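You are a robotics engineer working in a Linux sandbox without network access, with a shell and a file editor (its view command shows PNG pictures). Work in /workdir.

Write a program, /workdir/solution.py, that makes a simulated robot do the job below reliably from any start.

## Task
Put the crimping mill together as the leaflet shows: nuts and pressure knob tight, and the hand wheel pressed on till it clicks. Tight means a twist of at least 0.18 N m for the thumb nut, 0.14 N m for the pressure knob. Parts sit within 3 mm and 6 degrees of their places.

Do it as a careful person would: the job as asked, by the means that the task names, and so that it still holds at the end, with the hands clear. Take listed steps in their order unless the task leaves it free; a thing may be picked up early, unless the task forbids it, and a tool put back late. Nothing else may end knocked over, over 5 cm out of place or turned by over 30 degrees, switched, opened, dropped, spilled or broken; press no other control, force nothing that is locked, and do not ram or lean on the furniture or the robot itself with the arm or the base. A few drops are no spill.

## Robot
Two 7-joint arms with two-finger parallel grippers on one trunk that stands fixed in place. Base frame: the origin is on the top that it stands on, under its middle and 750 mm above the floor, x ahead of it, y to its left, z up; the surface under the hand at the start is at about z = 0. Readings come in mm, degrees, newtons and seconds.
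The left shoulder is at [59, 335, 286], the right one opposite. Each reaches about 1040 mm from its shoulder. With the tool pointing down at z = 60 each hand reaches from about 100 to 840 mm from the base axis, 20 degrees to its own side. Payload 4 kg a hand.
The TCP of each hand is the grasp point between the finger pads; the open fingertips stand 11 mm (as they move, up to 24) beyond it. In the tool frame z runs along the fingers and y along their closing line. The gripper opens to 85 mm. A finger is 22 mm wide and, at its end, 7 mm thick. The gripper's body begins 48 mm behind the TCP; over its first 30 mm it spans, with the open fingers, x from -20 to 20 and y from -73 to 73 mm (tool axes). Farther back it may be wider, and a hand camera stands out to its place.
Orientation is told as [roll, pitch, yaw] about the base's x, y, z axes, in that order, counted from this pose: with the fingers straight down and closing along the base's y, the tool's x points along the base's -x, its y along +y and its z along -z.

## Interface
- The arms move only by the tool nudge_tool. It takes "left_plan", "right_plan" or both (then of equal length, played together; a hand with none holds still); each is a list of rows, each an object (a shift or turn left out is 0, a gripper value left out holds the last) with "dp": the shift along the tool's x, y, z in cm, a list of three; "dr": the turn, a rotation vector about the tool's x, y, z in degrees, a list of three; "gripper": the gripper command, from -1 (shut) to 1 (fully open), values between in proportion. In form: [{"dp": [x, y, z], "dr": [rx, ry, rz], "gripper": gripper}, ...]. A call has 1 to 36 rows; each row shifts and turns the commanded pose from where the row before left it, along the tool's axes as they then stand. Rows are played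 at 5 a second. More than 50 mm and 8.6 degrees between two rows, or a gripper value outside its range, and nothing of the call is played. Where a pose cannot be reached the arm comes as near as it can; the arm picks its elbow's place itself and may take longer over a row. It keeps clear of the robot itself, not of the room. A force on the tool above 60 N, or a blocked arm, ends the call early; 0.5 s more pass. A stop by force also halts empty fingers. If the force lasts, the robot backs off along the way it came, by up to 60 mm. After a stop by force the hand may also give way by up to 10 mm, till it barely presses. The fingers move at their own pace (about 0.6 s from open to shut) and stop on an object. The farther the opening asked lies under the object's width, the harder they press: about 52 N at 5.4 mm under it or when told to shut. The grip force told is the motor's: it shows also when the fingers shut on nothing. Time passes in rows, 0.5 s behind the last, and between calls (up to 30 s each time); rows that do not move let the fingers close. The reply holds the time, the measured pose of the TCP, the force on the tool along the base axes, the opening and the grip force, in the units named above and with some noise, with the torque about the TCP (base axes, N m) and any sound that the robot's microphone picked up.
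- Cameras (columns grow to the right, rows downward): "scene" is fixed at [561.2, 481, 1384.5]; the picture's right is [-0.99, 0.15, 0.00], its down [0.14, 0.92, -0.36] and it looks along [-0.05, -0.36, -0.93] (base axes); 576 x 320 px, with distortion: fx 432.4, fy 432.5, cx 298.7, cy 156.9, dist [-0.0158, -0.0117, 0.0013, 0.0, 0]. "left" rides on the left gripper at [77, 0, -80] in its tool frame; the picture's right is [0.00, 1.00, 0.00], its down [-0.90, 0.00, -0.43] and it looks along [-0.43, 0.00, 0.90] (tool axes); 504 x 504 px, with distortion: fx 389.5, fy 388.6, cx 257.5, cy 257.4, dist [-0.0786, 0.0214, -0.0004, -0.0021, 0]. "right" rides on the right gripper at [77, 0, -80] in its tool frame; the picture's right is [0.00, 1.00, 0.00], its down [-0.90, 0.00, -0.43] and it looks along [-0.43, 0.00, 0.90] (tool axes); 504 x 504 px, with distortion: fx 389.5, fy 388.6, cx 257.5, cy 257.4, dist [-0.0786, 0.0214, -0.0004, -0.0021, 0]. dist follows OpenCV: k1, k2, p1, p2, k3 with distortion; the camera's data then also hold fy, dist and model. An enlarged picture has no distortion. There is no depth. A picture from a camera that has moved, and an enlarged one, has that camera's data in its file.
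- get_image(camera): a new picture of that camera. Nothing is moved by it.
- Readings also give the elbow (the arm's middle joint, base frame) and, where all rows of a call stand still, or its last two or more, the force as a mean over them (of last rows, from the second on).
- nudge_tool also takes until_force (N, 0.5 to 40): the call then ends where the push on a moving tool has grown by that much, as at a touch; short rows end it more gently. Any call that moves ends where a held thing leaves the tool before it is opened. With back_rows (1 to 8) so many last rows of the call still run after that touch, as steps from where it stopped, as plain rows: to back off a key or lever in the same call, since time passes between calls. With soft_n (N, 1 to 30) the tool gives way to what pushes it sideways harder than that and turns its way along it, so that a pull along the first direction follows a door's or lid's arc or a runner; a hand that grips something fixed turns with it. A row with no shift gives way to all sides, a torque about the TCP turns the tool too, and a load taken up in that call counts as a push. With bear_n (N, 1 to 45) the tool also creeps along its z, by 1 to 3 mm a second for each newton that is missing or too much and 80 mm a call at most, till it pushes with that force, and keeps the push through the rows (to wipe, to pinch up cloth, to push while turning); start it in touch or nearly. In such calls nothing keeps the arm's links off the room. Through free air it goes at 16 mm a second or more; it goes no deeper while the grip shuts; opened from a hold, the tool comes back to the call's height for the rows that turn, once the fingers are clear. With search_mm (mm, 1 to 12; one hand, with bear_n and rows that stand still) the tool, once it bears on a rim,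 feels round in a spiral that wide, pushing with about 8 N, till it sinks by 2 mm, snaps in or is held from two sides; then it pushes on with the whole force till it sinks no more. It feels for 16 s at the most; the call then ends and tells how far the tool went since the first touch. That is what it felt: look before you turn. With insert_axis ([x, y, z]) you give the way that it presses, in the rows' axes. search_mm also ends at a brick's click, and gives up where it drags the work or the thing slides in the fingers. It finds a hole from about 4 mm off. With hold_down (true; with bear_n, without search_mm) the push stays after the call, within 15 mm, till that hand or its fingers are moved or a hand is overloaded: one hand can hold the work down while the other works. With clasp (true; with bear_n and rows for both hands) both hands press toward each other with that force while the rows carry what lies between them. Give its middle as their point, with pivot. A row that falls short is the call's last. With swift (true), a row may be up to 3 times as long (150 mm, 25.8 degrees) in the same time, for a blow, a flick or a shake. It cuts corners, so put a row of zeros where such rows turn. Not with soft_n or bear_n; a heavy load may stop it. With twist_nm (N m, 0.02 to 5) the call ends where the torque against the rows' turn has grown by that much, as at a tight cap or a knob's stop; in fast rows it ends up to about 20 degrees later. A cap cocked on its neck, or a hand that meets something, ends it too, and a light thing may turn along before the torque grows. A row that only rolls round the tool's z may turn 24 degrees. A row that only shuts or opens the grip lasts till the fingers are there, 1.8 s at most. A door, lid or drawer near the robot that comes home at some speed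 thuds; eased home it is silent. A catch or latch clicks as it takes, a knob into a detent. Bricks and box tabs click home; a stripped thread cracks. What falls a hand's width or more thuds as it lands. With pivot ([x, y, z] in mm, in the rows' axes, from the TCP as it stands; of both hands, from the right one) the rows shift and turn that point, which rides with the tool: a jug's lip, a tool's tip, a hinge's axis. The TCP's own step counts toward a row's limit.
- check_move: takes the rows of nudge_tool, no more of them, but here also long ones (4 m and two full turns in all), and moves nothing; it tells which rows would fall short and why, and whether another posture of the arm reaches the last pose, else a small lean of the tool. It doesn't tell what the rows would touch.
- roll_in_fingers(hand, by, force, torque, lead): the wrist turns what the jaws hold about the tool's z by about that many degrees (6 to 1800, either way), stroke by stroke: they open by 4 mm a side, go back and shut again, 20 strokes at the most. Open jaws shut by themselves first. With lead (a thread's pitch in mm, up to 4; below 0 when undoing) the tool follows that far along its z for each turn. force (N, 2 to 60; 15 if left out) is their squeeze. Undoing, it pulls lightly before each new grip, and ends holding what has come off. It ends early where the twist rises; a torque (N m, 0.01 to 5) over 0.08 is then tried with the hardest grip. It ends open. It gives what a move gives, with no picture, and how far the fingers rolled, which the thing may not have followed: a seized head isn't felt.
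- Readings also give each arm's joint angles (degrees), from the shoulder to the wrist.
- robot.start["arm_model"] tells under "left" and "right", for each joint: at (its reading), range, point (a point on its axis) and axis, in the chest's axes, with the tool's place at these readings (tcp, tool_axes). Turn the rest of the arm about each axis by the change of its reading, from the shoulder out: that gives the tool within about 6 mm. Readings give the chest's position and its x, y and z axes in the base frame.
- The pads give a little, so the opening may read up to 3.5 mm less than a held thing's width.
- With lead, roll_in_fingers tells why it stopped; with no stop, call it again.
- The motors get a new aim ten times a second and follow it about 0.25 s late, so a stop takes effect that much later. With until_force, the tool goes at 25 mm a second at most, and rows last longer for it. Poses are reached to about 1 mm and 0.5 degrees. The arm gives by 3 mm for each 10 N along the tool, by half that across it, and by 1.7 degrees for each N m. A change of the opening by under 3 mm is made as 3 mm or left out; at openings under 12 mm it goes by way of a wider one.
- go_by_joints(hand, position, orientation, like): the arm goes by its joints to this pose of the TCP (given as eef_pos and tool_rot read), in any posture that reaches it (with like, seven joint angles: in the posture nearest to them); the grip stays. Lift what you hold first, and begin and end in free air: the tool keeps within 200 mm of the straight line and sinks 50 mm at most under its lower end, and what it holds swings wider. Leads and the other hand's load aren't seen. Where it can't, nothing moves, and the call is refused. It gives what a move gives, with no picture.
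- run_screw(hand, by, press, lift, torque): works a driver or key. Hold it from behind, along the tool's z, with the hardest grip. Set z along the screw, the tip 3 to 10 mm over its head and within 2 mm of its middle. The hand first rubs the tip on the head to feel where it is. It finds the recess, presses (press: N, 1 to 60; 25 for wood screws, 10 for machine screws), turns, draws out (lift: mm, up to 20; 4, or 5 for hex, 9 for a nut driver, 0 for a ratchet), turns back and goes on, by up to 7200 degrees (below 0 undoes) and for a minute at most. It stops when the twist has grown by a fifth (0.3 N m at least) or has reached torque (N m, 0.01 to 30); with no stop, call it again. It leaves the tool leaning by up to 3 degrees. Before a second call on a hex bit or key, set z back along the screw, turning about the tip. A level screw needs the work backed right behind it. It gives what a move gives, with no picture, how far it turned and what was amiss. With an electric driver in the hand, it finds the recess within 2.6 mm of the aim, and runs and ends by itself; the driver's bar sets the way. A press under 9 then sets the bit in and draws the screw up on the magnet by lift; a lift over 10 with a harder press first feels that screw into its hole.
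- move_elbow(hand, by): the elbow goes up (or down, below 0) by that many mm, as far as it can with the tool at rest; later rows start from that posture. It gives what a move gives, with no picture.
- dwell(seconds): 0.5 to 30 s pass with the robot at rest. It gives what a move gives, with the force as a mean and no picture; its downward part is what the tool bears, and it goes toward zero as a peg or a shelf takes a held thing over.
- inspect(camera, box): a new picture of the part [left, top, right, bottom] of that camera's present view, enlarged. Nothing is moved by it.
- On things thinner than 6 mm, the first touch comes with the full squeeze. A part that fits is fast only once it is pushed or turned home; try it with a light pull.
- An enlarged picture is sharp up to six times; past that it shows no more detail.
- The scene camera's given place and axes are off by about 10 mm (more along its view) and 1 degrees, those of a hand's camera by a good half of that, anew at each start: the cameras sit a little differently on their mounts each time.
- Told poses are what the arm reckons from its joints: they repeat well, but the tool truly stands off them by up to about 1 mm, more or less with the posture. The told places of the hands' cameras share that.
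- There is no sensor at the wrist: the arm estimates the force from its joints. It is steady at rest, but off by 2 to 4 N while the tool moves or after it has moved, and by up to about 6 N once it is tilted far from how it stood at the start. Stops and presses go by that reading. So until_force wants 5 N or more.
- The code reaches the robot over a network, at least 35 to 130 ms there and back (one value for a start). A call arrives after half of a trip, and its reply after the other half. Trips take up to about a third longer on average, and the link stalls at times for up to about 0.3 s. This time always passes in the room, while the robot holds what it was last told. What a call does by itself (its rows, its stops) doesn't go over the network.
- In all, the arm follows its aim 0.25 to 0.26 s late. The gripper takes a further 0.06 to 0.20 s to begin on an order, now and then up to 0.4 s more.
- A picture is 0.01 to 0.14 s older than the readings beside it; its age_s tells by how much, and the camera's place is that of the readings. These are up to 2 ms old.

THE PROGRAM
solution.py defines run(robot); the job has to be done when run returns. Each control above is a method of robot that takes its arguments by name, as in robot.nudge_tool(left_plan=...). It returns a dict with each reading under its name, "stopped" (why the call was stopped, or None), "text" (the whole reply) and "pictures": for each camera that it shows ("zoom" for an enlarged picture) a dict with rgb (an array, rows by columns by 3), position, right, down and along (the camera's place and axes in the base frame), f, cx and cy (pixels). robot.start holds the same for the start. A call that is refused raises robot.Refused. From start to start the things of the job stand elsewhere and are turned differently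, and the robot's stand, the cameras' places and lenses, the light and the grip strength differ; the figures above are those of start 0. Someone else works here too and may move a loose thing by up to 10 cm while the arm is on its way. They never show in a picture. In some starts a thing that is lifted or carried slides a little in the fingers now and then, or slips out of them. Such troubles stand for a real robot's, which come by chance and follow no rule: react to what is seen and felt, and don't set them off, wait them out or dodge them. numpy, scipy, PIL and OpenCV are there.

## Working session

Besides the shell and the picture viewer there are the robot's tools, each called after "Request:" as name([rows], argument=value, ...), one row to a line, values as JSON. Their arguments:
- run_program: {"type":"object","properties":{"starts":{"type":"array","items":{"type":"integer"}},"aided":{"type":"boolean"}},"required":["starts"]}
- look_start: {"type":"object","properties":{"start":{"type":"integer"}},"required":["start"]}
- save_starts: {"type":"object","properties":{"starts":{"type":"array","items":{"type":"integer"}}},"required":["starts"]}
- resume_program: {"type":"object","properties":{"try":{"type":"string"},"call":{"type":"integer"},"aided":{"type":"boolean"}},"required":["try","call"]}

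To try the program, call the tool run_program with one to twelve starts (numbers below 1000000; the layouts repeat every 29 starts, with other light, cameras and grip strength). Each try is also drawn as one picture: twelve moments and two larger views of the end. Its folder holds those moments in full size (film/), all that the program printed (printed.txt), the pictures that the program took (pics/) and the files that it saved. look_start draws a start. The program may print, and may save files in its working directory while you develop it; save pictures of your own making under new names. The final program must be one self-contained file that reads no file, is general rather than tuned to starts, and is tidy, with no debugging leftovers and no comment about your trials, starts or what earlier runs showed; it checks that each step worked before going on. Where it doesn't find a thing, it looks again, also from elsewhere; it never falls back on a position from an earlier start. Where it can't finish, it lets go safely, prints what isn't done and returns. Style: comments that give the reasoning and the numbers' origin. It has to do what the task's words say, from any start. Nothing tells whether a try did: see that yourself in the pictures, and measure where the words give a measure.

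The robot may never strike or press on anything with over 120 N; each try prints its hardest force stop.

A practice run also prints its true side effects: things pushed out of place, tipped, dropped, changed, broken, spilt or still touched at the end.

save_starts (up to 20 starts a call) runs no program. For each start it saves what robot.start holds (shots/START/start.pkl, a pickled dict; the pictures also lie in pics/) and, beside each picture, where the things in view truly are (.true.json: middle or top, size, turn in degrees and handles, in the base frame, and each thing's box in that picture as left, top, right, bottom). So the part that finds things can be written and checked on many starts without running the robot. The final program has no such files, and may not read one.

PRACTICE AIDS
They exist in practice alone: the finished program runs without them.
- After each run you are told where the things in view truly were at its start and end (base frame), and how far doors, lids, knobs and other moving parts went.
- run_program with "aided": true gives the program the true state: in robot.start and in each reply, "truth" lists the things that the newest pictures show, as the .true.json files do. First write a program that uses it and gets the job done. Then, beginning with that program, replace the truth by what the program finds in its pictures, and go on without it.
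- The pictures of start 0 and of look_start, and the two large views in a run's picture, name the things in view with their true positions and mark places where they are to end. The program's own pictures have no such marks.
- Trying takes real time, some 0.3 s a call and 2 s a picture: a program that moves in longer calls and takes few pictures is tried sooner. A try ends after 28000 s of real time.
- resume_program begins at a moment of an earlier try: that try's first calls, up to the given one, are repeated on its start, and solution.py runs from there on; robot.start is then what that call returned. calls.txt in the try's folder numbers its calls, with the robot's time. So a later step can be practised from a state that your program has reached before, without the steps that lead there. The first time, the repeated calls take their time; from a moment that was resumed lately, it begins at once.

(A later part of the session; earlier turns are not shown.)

```bash
cd /workdir; ls; ls dev runs; wc -l dev/*.py
```

```text
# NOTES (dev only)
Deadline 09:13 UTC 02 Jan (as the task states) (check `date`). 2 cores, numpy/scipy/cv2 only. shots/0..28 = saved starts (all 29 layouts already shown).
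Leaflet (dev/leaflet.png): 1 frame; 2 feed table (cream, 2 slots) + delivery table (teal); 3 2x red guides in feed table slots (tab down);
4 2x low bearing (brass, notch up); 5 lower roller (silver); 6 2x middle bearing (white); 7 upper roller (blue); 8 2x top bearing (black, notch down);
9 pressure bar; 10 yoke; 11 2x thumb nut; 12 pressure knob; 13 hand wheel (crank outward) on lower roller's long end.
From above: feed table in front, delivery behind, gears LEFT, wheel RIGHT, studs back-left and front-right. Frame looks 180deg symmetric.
R(tool)=Rz(yaw)Ry(pitch)Rx(roll)@diag(-1,1,-1). Arms mirrored; j7=0 when yaw=azimuth(from shoulder)+180; j7 rises with yaw for RIGHT, falls for LEFT. nudge returns no pictures; picture ~0.4s real.
dev
pics
runs
shots
solution.py
start0
dev:
build.py
dims.py
dv.py
leaflet.png
m0_geom.py
m1_parts.py
m2_fit.py
m3_arm.py
m4_plan.py
m5_find.py
m6_room.py
m7_job.py
mosaic.py
mount3.pkl
pm.py
seeds3.pkl
sheet.py
t.py
truth3.pkl
x_col.py
x_exp.py
x_log.py
x_run.py
xlib.py

runs:
003_start3
004_start3
005_start3
006_start3
007_start3
009_start3
010_start3
011_start3
012_start3
013_start3
014_start3
015_start3
016_start3
017_start3
018_start3
019_start3
020_start3
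021_start3
022_start3
023_start3
024_start3
025_start29
025_start30
025_start33
    5 dev/build.py
   48 dev/dims.py
   19 dev/dv.py
  234 dev/m0_geom.py
  305 dev/m1_parts.py
  136 dev/m2_fit.py
  226 dev/m3_arm.py
  152 dev/m4_plan.py
  101 dev/m5_find.py
  124 dev/m6_room.py
  147 dev/m7_job.py
   14 dev/mosaic.py
   75 dev/pm.py
    8 dev/sheet.py
   16 dev/t.py
   43 dev/x_col.py
   29 dev/x_exp.py
   60 dev/x_log.py
   26 dev/x_run.py
   52 dev/xlib.py
 1820 total
```

```bash
cd /workdir/dev; cat m0_geom.py m1_parts.py
```

```text
import copy
import functools
import itertools

import cv2
import numpy as np
from scipy.optimize import least_squares
from scipy.spatial.transform import Rotation

# ---------------------------------------------------------------- poses (4x4, mm, degrees)
EX, EY, EZ = np.eye(3)


def turn(axis, degrees):
    """The pose that turns about an axis through the origin."""
    pose = np.eye(4)
    pose[:3, :3] = cv2.Rodrigues(unit(axis) * np.radians(degrees))[0]
    return pose


def shift(*xyz):
    pose = np.eye(4)
    pose[:3, 3] = np.ravel(xyz)
    return pose


def inverse(pose):
    back = np.eye(4)
    back[:3, :3] = pose[:3, :3].T
    back[:3, 3] = -pose[:3, :3].T @ pose[:3, 3]
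    return back


def carry(pose, points):
    return np.asarray(points, float) @ pose[:3, :3].T + pose[:3, 3]


def unit(v):
    v = np.asarray(v, float)
    return v / (np.linalg.norm(v, axis=-1, keepdims=True) + 1e-12)


def small_move(twist):
    """The pose for six numbers: a shift in mm and a rotation vector in degrees."""
    pose = shift(twist[:3])
    pose[:3, :3] = Rotation.from_rotvec(np.radians(twist[3:])).as_matrix()
    return pose


def twist_of(pose):
    return np.r_[pose[:3, 3], Rotation.from_matrix(pose[:3, :3]).as_rotvec(degrees=True)]


def apart(a, b):
    """How far two poses lie apart: (mm, degrees)."""
    twist = twist_of(inverse(a) @ b)
    return np.linalg.norm(twist[:3]), np.linalg.norm(twist[3:])


def apart_in_turn(pose, poses):
    """The angle between one pose and each of many."""
    trace = (pose[:3, :3] * poses[..., :3, :3]).sum((-1, -2))
    return np.degrees(np.arccos(np.clip((trace - 1) / 2, -1, 1)))


def angle_between(a, b):
    return np.degrees(np.arccos(np.clip(unit(a) @ unit(b), -1, 1)))


def heading(v):
    return np.degrees(np.arctan2(v[1], v[0]))


def wrap(degrees):
    return (degrees + 180) % 360 - 180


def swing(a, b):
    """The least turn that lays direction a on direction b."""
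    axis = np.cross(unit(a), unit(b))
    if np.linalg.norm(axis) < 1e-9:
        axis = np.cross(a, EX if abs(unit(a)[0]) < 0.9 else EY)
    return turn(axis, angle_between(a, b))


def upright(side, up, origin=(0, 0, 0)):
    """The pose whose z is up and whose y lies as near to side as it can."""
    z = unit(up)
    x = unit(np.cross(side, z))
    pose = shift(origin)
    pose[:3, :3] = np.c_[x, np.cross(z, x), z]
    return pose


def turned_about(pose, rotation, point):
    return shift(point) @ rotation @ shift(-np.asarray(point)) @ pose


# ---------------------------------------------------------------- shapes
class Shape:
    """A thing as the program knows it: edges to match in pictures, and boxes and rods that hide and block."""

    def __init__(self, spacing=2.0):
        self.spacing = spacing
        self.points, self.tangents, self.sunk = np.zeros((0, 3)), np.zeros((0, 3)), np.zeros(0)
        self.boxes, self.rods, self.outlined = [], [], []

    def add_edge(self, points, tangents, sunk=0.0):
        """sunk is the depth of an edge that lies in a hollow which the boxes leave out."""
        self.points, self.tangents = np.vstack([self.points, points]), np.vstack([self.tangents, tangents])
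        self.sunk = np.r_[self.sunk, np.full(len(points), sunk)]

    def line(self, a, b, sunk=0.0):
        a, b = np.array(a, float), np.array(b, float)
        count = max(1, int(np.linalg.norm(b - a) / self.spacing))
        at = (np.arange(count)[:, None] + 0.5) / count
        self.add_edge(a + (b - a) * at, np.tile(unit(b - a), (count, 1)), sunk)

    def rectangle(self, x0, x1, y0, y1, z, sunk=0.0):
        corners = [(x0, y0, z), (x1, y0, z), (x1, y1, z), (x0, y1, z)]
        for a, b in zip(corners, corners[1:] + corners[:1]):
            self.line(a, b, sunk)

    def slot(self, x, y, z, half_width, half_length, chamfer):
        """A slot along y in a top face: the outer and the inner edge of its chamfer."""
        for wider in (0, chamfer):
            self.rectangle(x - half_width - wider, x + half_width + wider, y - half_length - wider,
                           y + half_length + wider, z - chamfer + wider, chamfer - wider)

    def arc(self, centre, axis, radius, first=0, last=360, least=4):
        """Part of a circle round a coordinate axis (0, 1 or 2); angles count from the next axis."""
        u, v = np.eye(3)[(axis + 1) % 3], np.eye(3)[(axis + 2) % 3]
        count = max(least, int(np.radians(last - first) * radius / self.spacing))
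        at = np.radians(first + (last - first) * (np.arange(count)[:, None] + 0.5) / count)
        self.add_edge(centre + radius * (np.cos(at) * u + np.sin(at) * v), np.cos(at) * v - np.sin(at) * u)

    def box(self, x0, x1, y0, y1, z0, z1, edges=True):
        low, high = np.minimum((x0, y0, z0), (x1, y1, z1)), np.maximum((x0, y0, z0), (x1, y1, z1))
        self.boxes.append((shift((low + high) / 2), (high - low) / 2))
        if edges:
            self.rectangle(x0, x1, y0, y1, z0)
            self.rectangle(x0, x1, y0, y1, z1)
            for x, y in itertools.product((x0, x1), (y0, y1)):
                self.line((x, y, z0), (x, y, z1))

    def rod(self, centre, axis, first, last, radius, rims=(1, 1), outline=True):
        """A cylinder along a coordinate axis, from centre + first to centre + last."""
        along = np.eye(3)[axis]
        entry = (shift(centre + along * (first + last) / 2) @ swing(EZ, along), radius, abs(last - first) / 2)
        self.rods.append(entry)
        if outline:
            self.outlined.append(entry)
        for end, wanted in zip((first, last), rims):
            if wanted:
                self.arc(centre + along * end, axis, radius)

    def edges_from(self, eye):
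        """The edge points that this eye sees and their tangents, with the outlines that the rods have from there."""
        points, tangents = [self.points], [self.tangents]
        for pose, radius, half in self.outlined:
            local = carry(inverse(pose), eye)
            reach = np.hypot(*local[:2])
            if reach > 1.5 * radius:
                count = max(2, int(2 * half / self.spacing))
                z = ((np.arange(count) + 0.5) / count * 2 - 1) * half
                for side in (-1, 1):
                    at = np.arctan2(local[1], local[0]) + side * np.arccos(radius / reach)
                    touch = np.tile((radius * np.cos(at), radius * np.sin(at)), (count, 1))
                    points.append(carry(pose, np.c_[touch, z]))
                    tangents.append(np.tile(pose[:3, 2], (count, 1)))
        points, tangents = np.vstack(points), np.vstack(tangents)
        probes = points.copy()
        probes[:len(self.sunk), 2] += self.sunk
        seen = (self.entry(eye, probes, -0.15) >= 1) & (np.abs((unit(points - eye) * tangents).sum(1)) < 0.97)
        return points[seen], tangents[seen]

    def entry(self, eye, points, margin):
        """Where the ray from the eye (0) through each point (1) enters the shape, grown by the margin; inf for a miss."""
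        first = np.full(len(points), np.inf)
        with np.errstate(divide="ignore", invalid="ignore"):
            for pose, half in self.boxes:
                start, ray = (eye - pose[:3, 3]) @ pose[:3, :3], (points - eye) @ pose[:3, :3]
                t0, t1 = (-half - margin - start) / ray, (half + margin - start) / ray
                enter, leave = np.minimum(t0, t1).max(1), np.maximum(t0, t1).min(1)
                first = np.where((enter < leave) & (leave > 0) & (enter < first), enter, first)
            for pose, radius, half in self.rods:
                start, ray = (eye - pose[:3, 3]) @ pose[:3, :3], (points - eye) @ pose[:3, :3]
                a, b = (ray[:, :2] ** 2).sum(1), ray[:, :2] @ start[:2]
                root = np.sqrt(b * b - a * (start[:2] @ start[:2] - (radius + margin) ** 2))
                t0, t1 = (-half - margin - start[2]) / ray[:, 2], (half + margin - start[2]) / ray[:, 2]
                enter = np.maximum((-b - root) / a, np.minimum(t0, t1))
                leave = np.minimum((-b + root) / a, np.maximum(t0, t1))
                first = np.where((enter < leave) & (leave > 0) & (enter < first), enter, first)
        return first

    @functools.cache
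    def sketch(self, direction):
        """A thinned-out look from afar: 100 edge points, their tangents, and 40 points on the faces."""
        eye = self.middle + 20 * self.radius * unit(direction)
        points, tangents = self.edges_from(eye)
        # The faces' points are drawn in a little, so that none falls on the background.
        faces = self.middle + 0.85 * (self.skin[self.entry(eye, self.skin, -0.15) >= 1] - self.middle)
        some, few = (np.linspace(0, len(full) - 1, min(count, len(full))).astype(int) for full, count in ((points, 100), (faces, 40)))
        return points[some], tangents[some], faces[few]

    def skin(self):
        """Points all over the surface, 4 mm apart, and wider apart on what is bulky."""
        def spread(half, step):
            return np.linspace(-half, half, int(np.ceil(2 * half / step)) + 1)

        points = []
        for pose, half in self.boxes:
            step = max(4.0, half.max() / 12)
            grid = np.stack(np.meshgrid(*[spread(h, step) for h in half]), -1).reshape(-1, 3)
            points.append(carry(pose, grid[np.isclose(np.abs(grid), half).any(1)]))
        for pose, radius, half in self.rods:
            step = max(4.0, radius / 4)
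            rings = [(radius, z) for z in spread(half, step)]
            rings += [(r, z) for r in np.arange(radius - step, 0, -step) for z in (-half, half)]
            for r, z in rings:
                at = spread(np.pi, step / max(r, 2 * step))
                points.append(carry(pose, np.c_[r * np.cos(at), r * np.sin(at), np.full(len(at), z)]))
        return np.vstack(points)

    def middle(self):
        return (self.skin.min(0) + self.skin.max(0)) / 2

    def radius(self):
        return np.linalg.norm(self.skin - self.middle, axis=1).max()


# ---------------------------------------------------------------- the kit
# All sizes were measured on the parts with the hand cameras. A part's own axes are those that it has in the
# finished mill: x along the rollers toward the hand wheel, y from the feed table to the delivery table, z up.
ORIGIN = np.zeros(3)
SIDES = (-1, 1)
BASE_TOP, SILL_TOP, TABLE_TOP, POST_TOP, STUD_TOP = 14.0, 22.0, 47.0, 90.0, 110.6
STUDS = ((60, -20), (-60, 20))


def frame_shape():
    shape = Shape(2.37)
    shape.box(-75, 75, -80, 80, 2, BASE_TOP)
    for sx, sy in itertools.product(SIDES, SIDES):
        shape.slot(36 * sx, 52 * sy, BASE_TOP, 2.25, 17.3, 1.2)
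        # A post, with a chamfer of 1.5 x 2 mm on the three sides that lead a bearing in.
        x0, x1, y0, y1, neck = 54 * sx, 66 * sx, 10.4 * sy, 30 * sy, POST_TOP - 2
        shape.box(x0, x1, y0, y1, BASE_TOP, neck, edges=False)
        shape.box(x0 + 1.5 * sx, x1 - 1.5 * sx, y0 + 1.5 * sy, y1, BASE_TOP, POST_TOP, edges=False)
        shape.rectangle(x0 + 1.5 * sx, x1 - 1.5 * sx, y0 + 1.5 * sy, y1, POST_TOP)
        shape.line((x0, y0, neck), (x1, y0, neck))
        for x in (x0, x1):
            shape.line((x, y0, SILL_TOP), (x, y0, neck))
            shape.line((x, y1, BASE_TOP), (x, y1, neck))
            shape.line((x, y0, neck), (x, y1, neck))
    for x, y in STUDS:
        shape.box(x - 6, x + 6, -10.4, 10.4, BASE_TOP, SILL_TOP, edges=False)
        for face in (x - 6, x + 6):
            shape.line((face, -10.4, SILL_TOP), (face, 10.4, SILL_TOP))
        shape.rod(np.array([x, y, 0]), 2, POST_TOP, STUD_TOP - 1, 3, rims=(0, 0))
        shape.arc(np.array([x, y, STUD_TOP]), 2, 2.3, least=10)
    return shape


def table_shape(slotted):
    shape = Shape(2.37)
    shape.box(-48, 48, -25, 25, 35, 41)
    for sx in SIDES:
        shape.box(34 * sx, 38 * sx, -17, 17, 0, 35)
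        if slotted:
            shape.slot(24 * sx, -3, 41, 1.7, 10.3, 1.0)
    return shape


def guide_shape():
    shape = Shape(1.13)
    shape.box(-4, 4, -19, 19, -3.7, 10)
    shape.box(-1.5, 1.5, -10.1, 10.1, -10, -3.7)
    return shape


def bearing_shape(height, notches):
    """An H seen from above, whose grooves take the posts; notches tells the ends (-1, 1) that take a shaft."""
    shape = Shape(1.13)
    thick, wide, core, groove, notch, top = 9.4, 14.0, 10.0, 6.4, 4.25, height / 2
    for sy in SIDES:
        shape.box(-thick, thick, sy * notch, sy * core, -top, top, edges=False)
        for sx in SIDES:
            shape.box(sx * groove, sx * thick, sy * core, sy * wide, 1.5 - top, top - 1.5, edges=False)
            shape.box(sx * (groove + 1.2), sx * thick, sy * core, sy * wide, -top, top, edges=False)
            shape.line((sx * thick, sy * wide, -top), (sx * thick, sy * wide, top))
            shape.line((sx * groove, sy * wide, 1 - top), (sx * groove, sy * wide, top - 1))
            for sz in SIDES:
                shape.line((sx * thick, sy * notch * (sz in notches), sz * top), (sx * thick, sy * wide, sz * top))
                shape.line((sx * thick, sy * wide, sz * top), (sx * (groove + 1), sy * wide, sz * top))
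                shape.line((sx * groove, sy * core, sz * (top - 1)), (sx * groove, sy * wide, sz * (top - 1)))
        for sz in SIDES:
            shape.line((-groove, sy * core, sz * top), (groove, sy * core, sz * top))
            if sz in notches:
                shape.line((-thick, sy * notch, sz * top), (thick, sy * notch, sz * top))
    shape.box(-thick, thick, -notch, notch, notch * (-1 in notches) - top, top - notch * (1 in notches), edges=False)
    for sz, sx in itertools.product(notches, SIDES):
        shape.arc(np.array([sx * thick, 0, sz * top]), 0, notch, *((200, 340) if sz > 0 else (20, 160)))
    return shape


def roller_shape(driven):
    shape = Shape(1.87)
    shape.rod(ORIGIN, 0, -48.7, 48.7, 13.95)
    shape.rod(ORIGIN, 0, -50, 50, 12.7, outline=False)
    shape.rod(ORIGIN, 0, -72, -50, 4, rims=(0, 0))
    shape.rod(ORIGIN, 0, -81, -72, 14.3)
    shape.rod(ORIGIN, 0, -84, -81, 4, rims=(1, 0))
    if driven:
        shape.rod(ORIGIN, 0, 50, 73, 4, rims=(0, 0))
        shape.rod(ORIGIN, 0, 73, 80, 7.5)
        shape.rod(ORIGIN, 0, 80, 91, 4, rims=(0, 1))
    else:
        shape.rod(ORIGIN, 0, 50, 69.2, 4, rims=(0, 1))
    return shape


def bar_shape():
    shape = Shape(2.37)
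    shape.box(-66.6, 66.6, -9.6, 9.6, -3.9, 3.9)
    for sx in SIDES:
        shape.box(66.6 * sx, 70.6 * sx, -13.8, 13.8, -3.9, 3.9)
    return shape


def yoke_shape():
    shape = Shape(2.37)
    shape.box(-70, 70, -28, 28, -4, 4)
    for (x, y), radius in zip(STUDS + ((0, 0),), (3.75, 3.75, 4.3)):
        for z in (-4, 4):
            shape.arc(np.array([x, y, z]), 2, radius, least=16)
    return shape


def nut_shape():
    shape = Shape(1.13)
    shape.rod(ORIGIN, 2, 5.8, 14.3, 12.8, rims=(1, 0))
    shape.rod(ORIGIN, 2, 0, 5.8, 7, rims=(1, 0))
    shape.arc(15 * EZ, 2, 12.1)
    for z in (0, 15):
        shape.arc(z * EZ, 2, 3.2)
    return shape


def knob_shape():
    shape = Shape(1.13)
    shape.rod(ORIGIN, 2, 21.9, 33.9, 16.8, rims=(1, 0))
    shape.rod(ORIGIN, 2, 0, 21.9, 4, rims=(1, 0))
    shape.arc(34.9 * EZ, 2, 15.6)
    return shape


def wheel_shape():
    shape = Shape(1.13)
    shape.rod(ORIGIN, 0, -6, 6, 22.8)
    shape.arc(6 * EX, 0, 4.24)
    shape.arc(-6 * EX, 0, 5.3)
    shape.rod(15 * EZ, 0, 6, 22, 4.6, rims=(0, 1))
    return shape


def tray_shape(fixtures):
    """A tray of 266 x 306 mm with its wooden fixtures (x, y, half sizes, top)."""
    shape = Shape(5.0)
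    shape.box(-133, 133, -153, 153, 0, 5, edges=False)
    for side in SIDES:
        shape.box(128 * side, 133 * side, -153, 153, 0, 10, edges=False)
        shape.box(-133, 133, 148 * side, 153 * side, 0, 10, edges=False)
        shape.line((133 * side, -135, 10), (133 * side, 135, 10))
        shape.line((-115, 153 * side, 10), (115, 153 * side, 10))
    for x, y, half_x, half_y, top in fixtures:
        shape.box(x - half_x, x + half_x, y - half_y, y + half_y, 5, top, edges=False)
        shape.rectangle(x - half_x, x + half_x, y - half_y, y + half_y, top)
    return shape


def leaflet_shape():
    """The board of 418 x 297 mm that leans back at 55 degrees, from the middle of its lower edge; with its grid."""
    shape, lean = Shape(6.0), turn(EX, 55)
    shape.boxes.append((lean @ shift(0, 148.5, -3), np.array([209, 148.5, 2.5])))
    for u in (-209, 209, *(80.2 * (np.arange(6) - 2.5))):
        shape.line(carry(lean, (u, 8.4, 0)), carry(lean, (u, 264.9, 0)))
    for v in (0, 297, *(8.4 + 85.5 * np.arange(4))):
        shape.line(carry(lean, (-200, v, 0)), carry(lean, (200, v, 0)))
    return shape


class Faces:
    """Two opposite faces to grip, width apart along the axis across, and the patch of them that the pads should cover.

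    enough is the part of the patch (mm^2) that makes a sure grip; fits tells whether the fingers are then out of
    the way at the part's seat. axes has its origin in the patch's middle and its y across.
    """

    def __init__(self, across, width, centre, half, enough, fits=True):
        self.width, self.enough, self.fits = width, enough, fits
        self.axes = upright(across, EX if across[2] else EZ, centre)
        steps = [np.arange(0.25 - h, h, 0.5) if h else np.zeros(1) for h in half]
        self.patch = centre + np.stack(np.meshgrid(*steps), -1).reshape(-1, 3)

    def turned(self, pose):
        other = copy.copy(self)
        other.axes, other.patch = pose @ self.axes, carry(pose, self.patch)
        return other

    def hold(self, grip):
        """How sure the grip is (0 to 1) with the tool at this pose in the part's axes."""
        x, _, z = carry(inverse(grip), self.patch).T
        return min(1.0, 0.25 * np.count_nonzero((np.abs(x) < 11) & (z < finger_tip(self.width) - 0.5)) / self.enough)


HALF_TURN = [np.eye(4), turn(EZ, 180)]
ANY_WAY_UP = HALF_TURN + [turn(EX, 180), turn(EY, 180)]


def all_round(axis):
    return [turn(axis, degrees) for degrees in range(0, 360, 15)]


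class Kind:
    """A kind of part.

    twins are the turns that leave it the same, round the axis (0 or 2) that it is round about, if any.
    It comes to its seat from the side that way points to, begins to engage entry mm before the seat, and may be
    let go up to drop mm above it, guided as it is there.
    """

    def __init__(self, name, shape, colour, twins, faces=(), seats=(), entry=0.0, drop=0.0, round_about=None, way=EZ):
        self.name, self.shape, self.colour, self.twins, self.way = name, shape, colour, twins, way
        self.seats, self.entry, self.drop, self.round_about = seats, entry, drop, round_about
        self.faces = list(faces) if round_about is None else [f.turned(t) for f in faces for t in twins[:12]]
        self.middle, self.radius = shape.middle, shape.radius

    def period(self, rest):
        """By how many degrees a part that lies so has to be turned about the vertical to look the same."""
        if self.round_about == 2 and abs(rest[2, 2]) > 0.99:
            return 1
        return 360 if self.unlike(rest, turn(EZ, 180) @ rest) else 180

    def unlike(self, a, b):
        """Whether two poses differ by more than a fit makes good, or the part's symmetry."""
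        if np.linalg.norm(carry(a, self.middle) - carry(b, self.middle)) > max(4.0, 0.15 * self.radius):
            return True
        return apart_in_turn(a, b @ np.array(self.twins)).min() > 14


def table_kind(name, colour, slotted, y):
    return Kind(name, table_shape(slotted), colour, HALF_TURN[:2 - slotted], [Faces(EY, 50, (0, 0, 38), (9, 0, 3), 100)],
                [shift(0, y, TABLE_TOP - 41)], entry=BASE_TOP + 41 - TABLE_TOP, drop=1.0)


def bearing_kind(name, colour, height, notches, bottom, drop):
    faces = [Faces(EX, 18.8, ORIGIN, (0, 9, height / 2), 190),
             Faces(EY, 28, ORIGIN, (9, 0, height / 2), 190, fits=False),
             Faces(EZ, height, ORIGIN, (9, 9, 0), 190, fits=False)]
    # It has 0.4 mm of play on the posts and is kept to the outer end of that, since the rollers end 0.6 mm from it.
    return Kind(name, bearing_shape(height, notches), colour, ANY_WAY_UP if len(notches) == 2 else HALF_TURN, faces,
                [shift(x, 0, bottom + height / 2) for x in (-60.3, 60.3)], entry=POST_TOP - bottom, drop=drop)


def roller_kind(name, colour, driven, height):
    return Kind(name, roller_shape(driven), colour, all_round(EX), [Faces(EY, 27.5, ORIGIN, (9, 0, 2), 72)],
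                [shift(0, 0, height)], entry=POST_TOP + 4 - height, drop=10.0, round_about=0)


FRAME = Kind("frame", frame_shape(), "crimson", HALF_TURN)
FEED = table_kind("feed table", "pale", True, -52)
DELIVERY = table_kind("delivery table", "teal", False, 52)
GUIDE = Kind("paper guide", guide_shape(), "red", HALF_TURN,
             [Faces(EX, 8, (0, 0, 3.5), (0, 9, 6.5), 190), Faces(EY, 38, (0, 0, 3.5), (4, 0, 6.5), 90)],
             [shift(x, -55, TABLE_TOP + 3.7) for x in (-24, 24)], entry=6.3, drop=2.0)
LOW = bearing_kind("low bearing", "brass", 12.3, (1,), SILL_TOP, 24.0)
LOWER = roller_kind("lower roller", "steel", True, 34.05)
MIDDLE = bearing_kind("middle bearing", "pale", 27.3, (-1, 1), 34.3, 3.0)
UPPER = roller_kind("upper roller", "blue", False, 61.35)
TOP = bearing_kind("top bearing", "black", 18.0, (-1,), 61.6, 7.0)
BAR = Kind("pressure bar", bar_shape(), "steel", ANY_WAY_UP, [Faces(EY, 19.2, ORIGIN, (9, 0, 4), 130)],
           [shift(0, 0, 83.6)], entry=10.4, drop=2.0)
YOKE = Kind("yoke", yoke_shape(), "crimson", HALF_TURN, [Faces(EY, 56, ORIGIN, (9, 0, 4), 130)],
            [shift(0, 0, 94)], entry=STUD_TOP - POST_TOP, drop=2.0)
NUT = Kind("thumb nut", nut_shape(), "brass", all_round(EZ), [Faces(EY, 25.6, (0, 0, 10.4), (3, 0, 4.5), 50)],
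           [shift(x, y, 98) for x, y in STUDS], entry=STUD_TOP - 98, round_about=2)
KNOB = Kind("pressure knob", knob_shape(), "black", all_round(EZ), [Faces(EY, 33.6, (0, 0, 28.4), (3, 0, 6), 66)],
            [shift(0, 0, 87.6)], entry=10.4, round_about=2)
WHEEL = Kind("hand wheel", wheel_shape(), "pale", all_round(EX), [Faces(EY, 45.6, ORIGIN, (6, 0, 3), 72)],
             [shift(86, 0, 34.05)], entry=11.0, round_about=0, way=EX)
# The leaflet's steps 2 to 13, in its order.
PARTS = (FEED, DELIVERY, GUIDE, LOW, LOWER, MIDDLE, UPPER, TOP, BAR, YOKE, NUT, KNOB, WHEEL)

ROLLER_TRAY = Kind("roller tray", tray_shape([(-101, -71, 12, 50, 13)] + [
    (x, y, 3, 15, 28) for x in (-48, 72) for y in (46, 114)]), "grey", HALF_TURN[:1])
YOKE_TRAY = Kind("yoke tray", tray_shape([(-85, 75, 3, 70, 14), (-5, 75, 3, 70, 14), (85, 25, 15, 15, 19),
                                          (75, 100, 14, 22, 16)]), "grey", HALF_TURN[:1])
BARE_TRAY = Kind("tray", tray_shape([]), "grey", HALF_TURN)
LEAFLET = Kind("leaflet", leaflet_shape(), "pale", HALF_TURN[:1])


class Thing:
    """One thing in the room; seat is its pose in the frame's axes once it has been fitted there."""

    def __init__(self, kind, pose):
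        self.kind, self.pose, self.seat = kind, pose, None

    @property
    def middle(self):
        return carry(self.pose, self.kind.middle)


def finger_tip(opening):
    """How far the tips stand beyond the TCP: 11 mm when open and 24 mm when shut, on links of 57.5 mm."""
    return 11.5 + np.sqrt(57.5 ** 2 - (37 - (85 - opening) / 2) ** 2) - 44


@functools.cache
def hand_shape(opening, whole=True):
    """The gripper at this opening (whole mm) in the tool's axes; whole adds what its camera can't see."""
    shape, inner, tip = Shape(), opening / 2, finger_tip(opening)
    for side in SIDES:
        shape.box(-11, 11, side * inner, side * (inner + 7), tip - 37.5, tip, edges=False)
        shape.box(-7.5, 7.5, side * inner, side * (inner + 13.5), tip - 38, tip - 7, edges=False)
        shape.box(-14, 14, side * (inner + 2), side * (inner + 35), tip - 65, tip - 37, edges=False)
        shape.box(-19.5, 19.5, side * min(inner + 2, 13), side * (inner + 13), -60, tip - 39, edges=False)
    shape.box(-20, 20, -73, 73, -95, -48, edges=False)
    if whole:
        shape.box(64, 100, -16, 16, -115, -74, edges=False)
        shape.box(-57, -32, -25, 25, -123, -79, edges=False)
        shape.rod(ORIGIN, 2, -170, -90, 45, rims=(0, 0), outline=False)
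        shape.rod(ORIGIN, 2, -360, -170, 68, rims=(0, 0), outline=False)
    return shape
```

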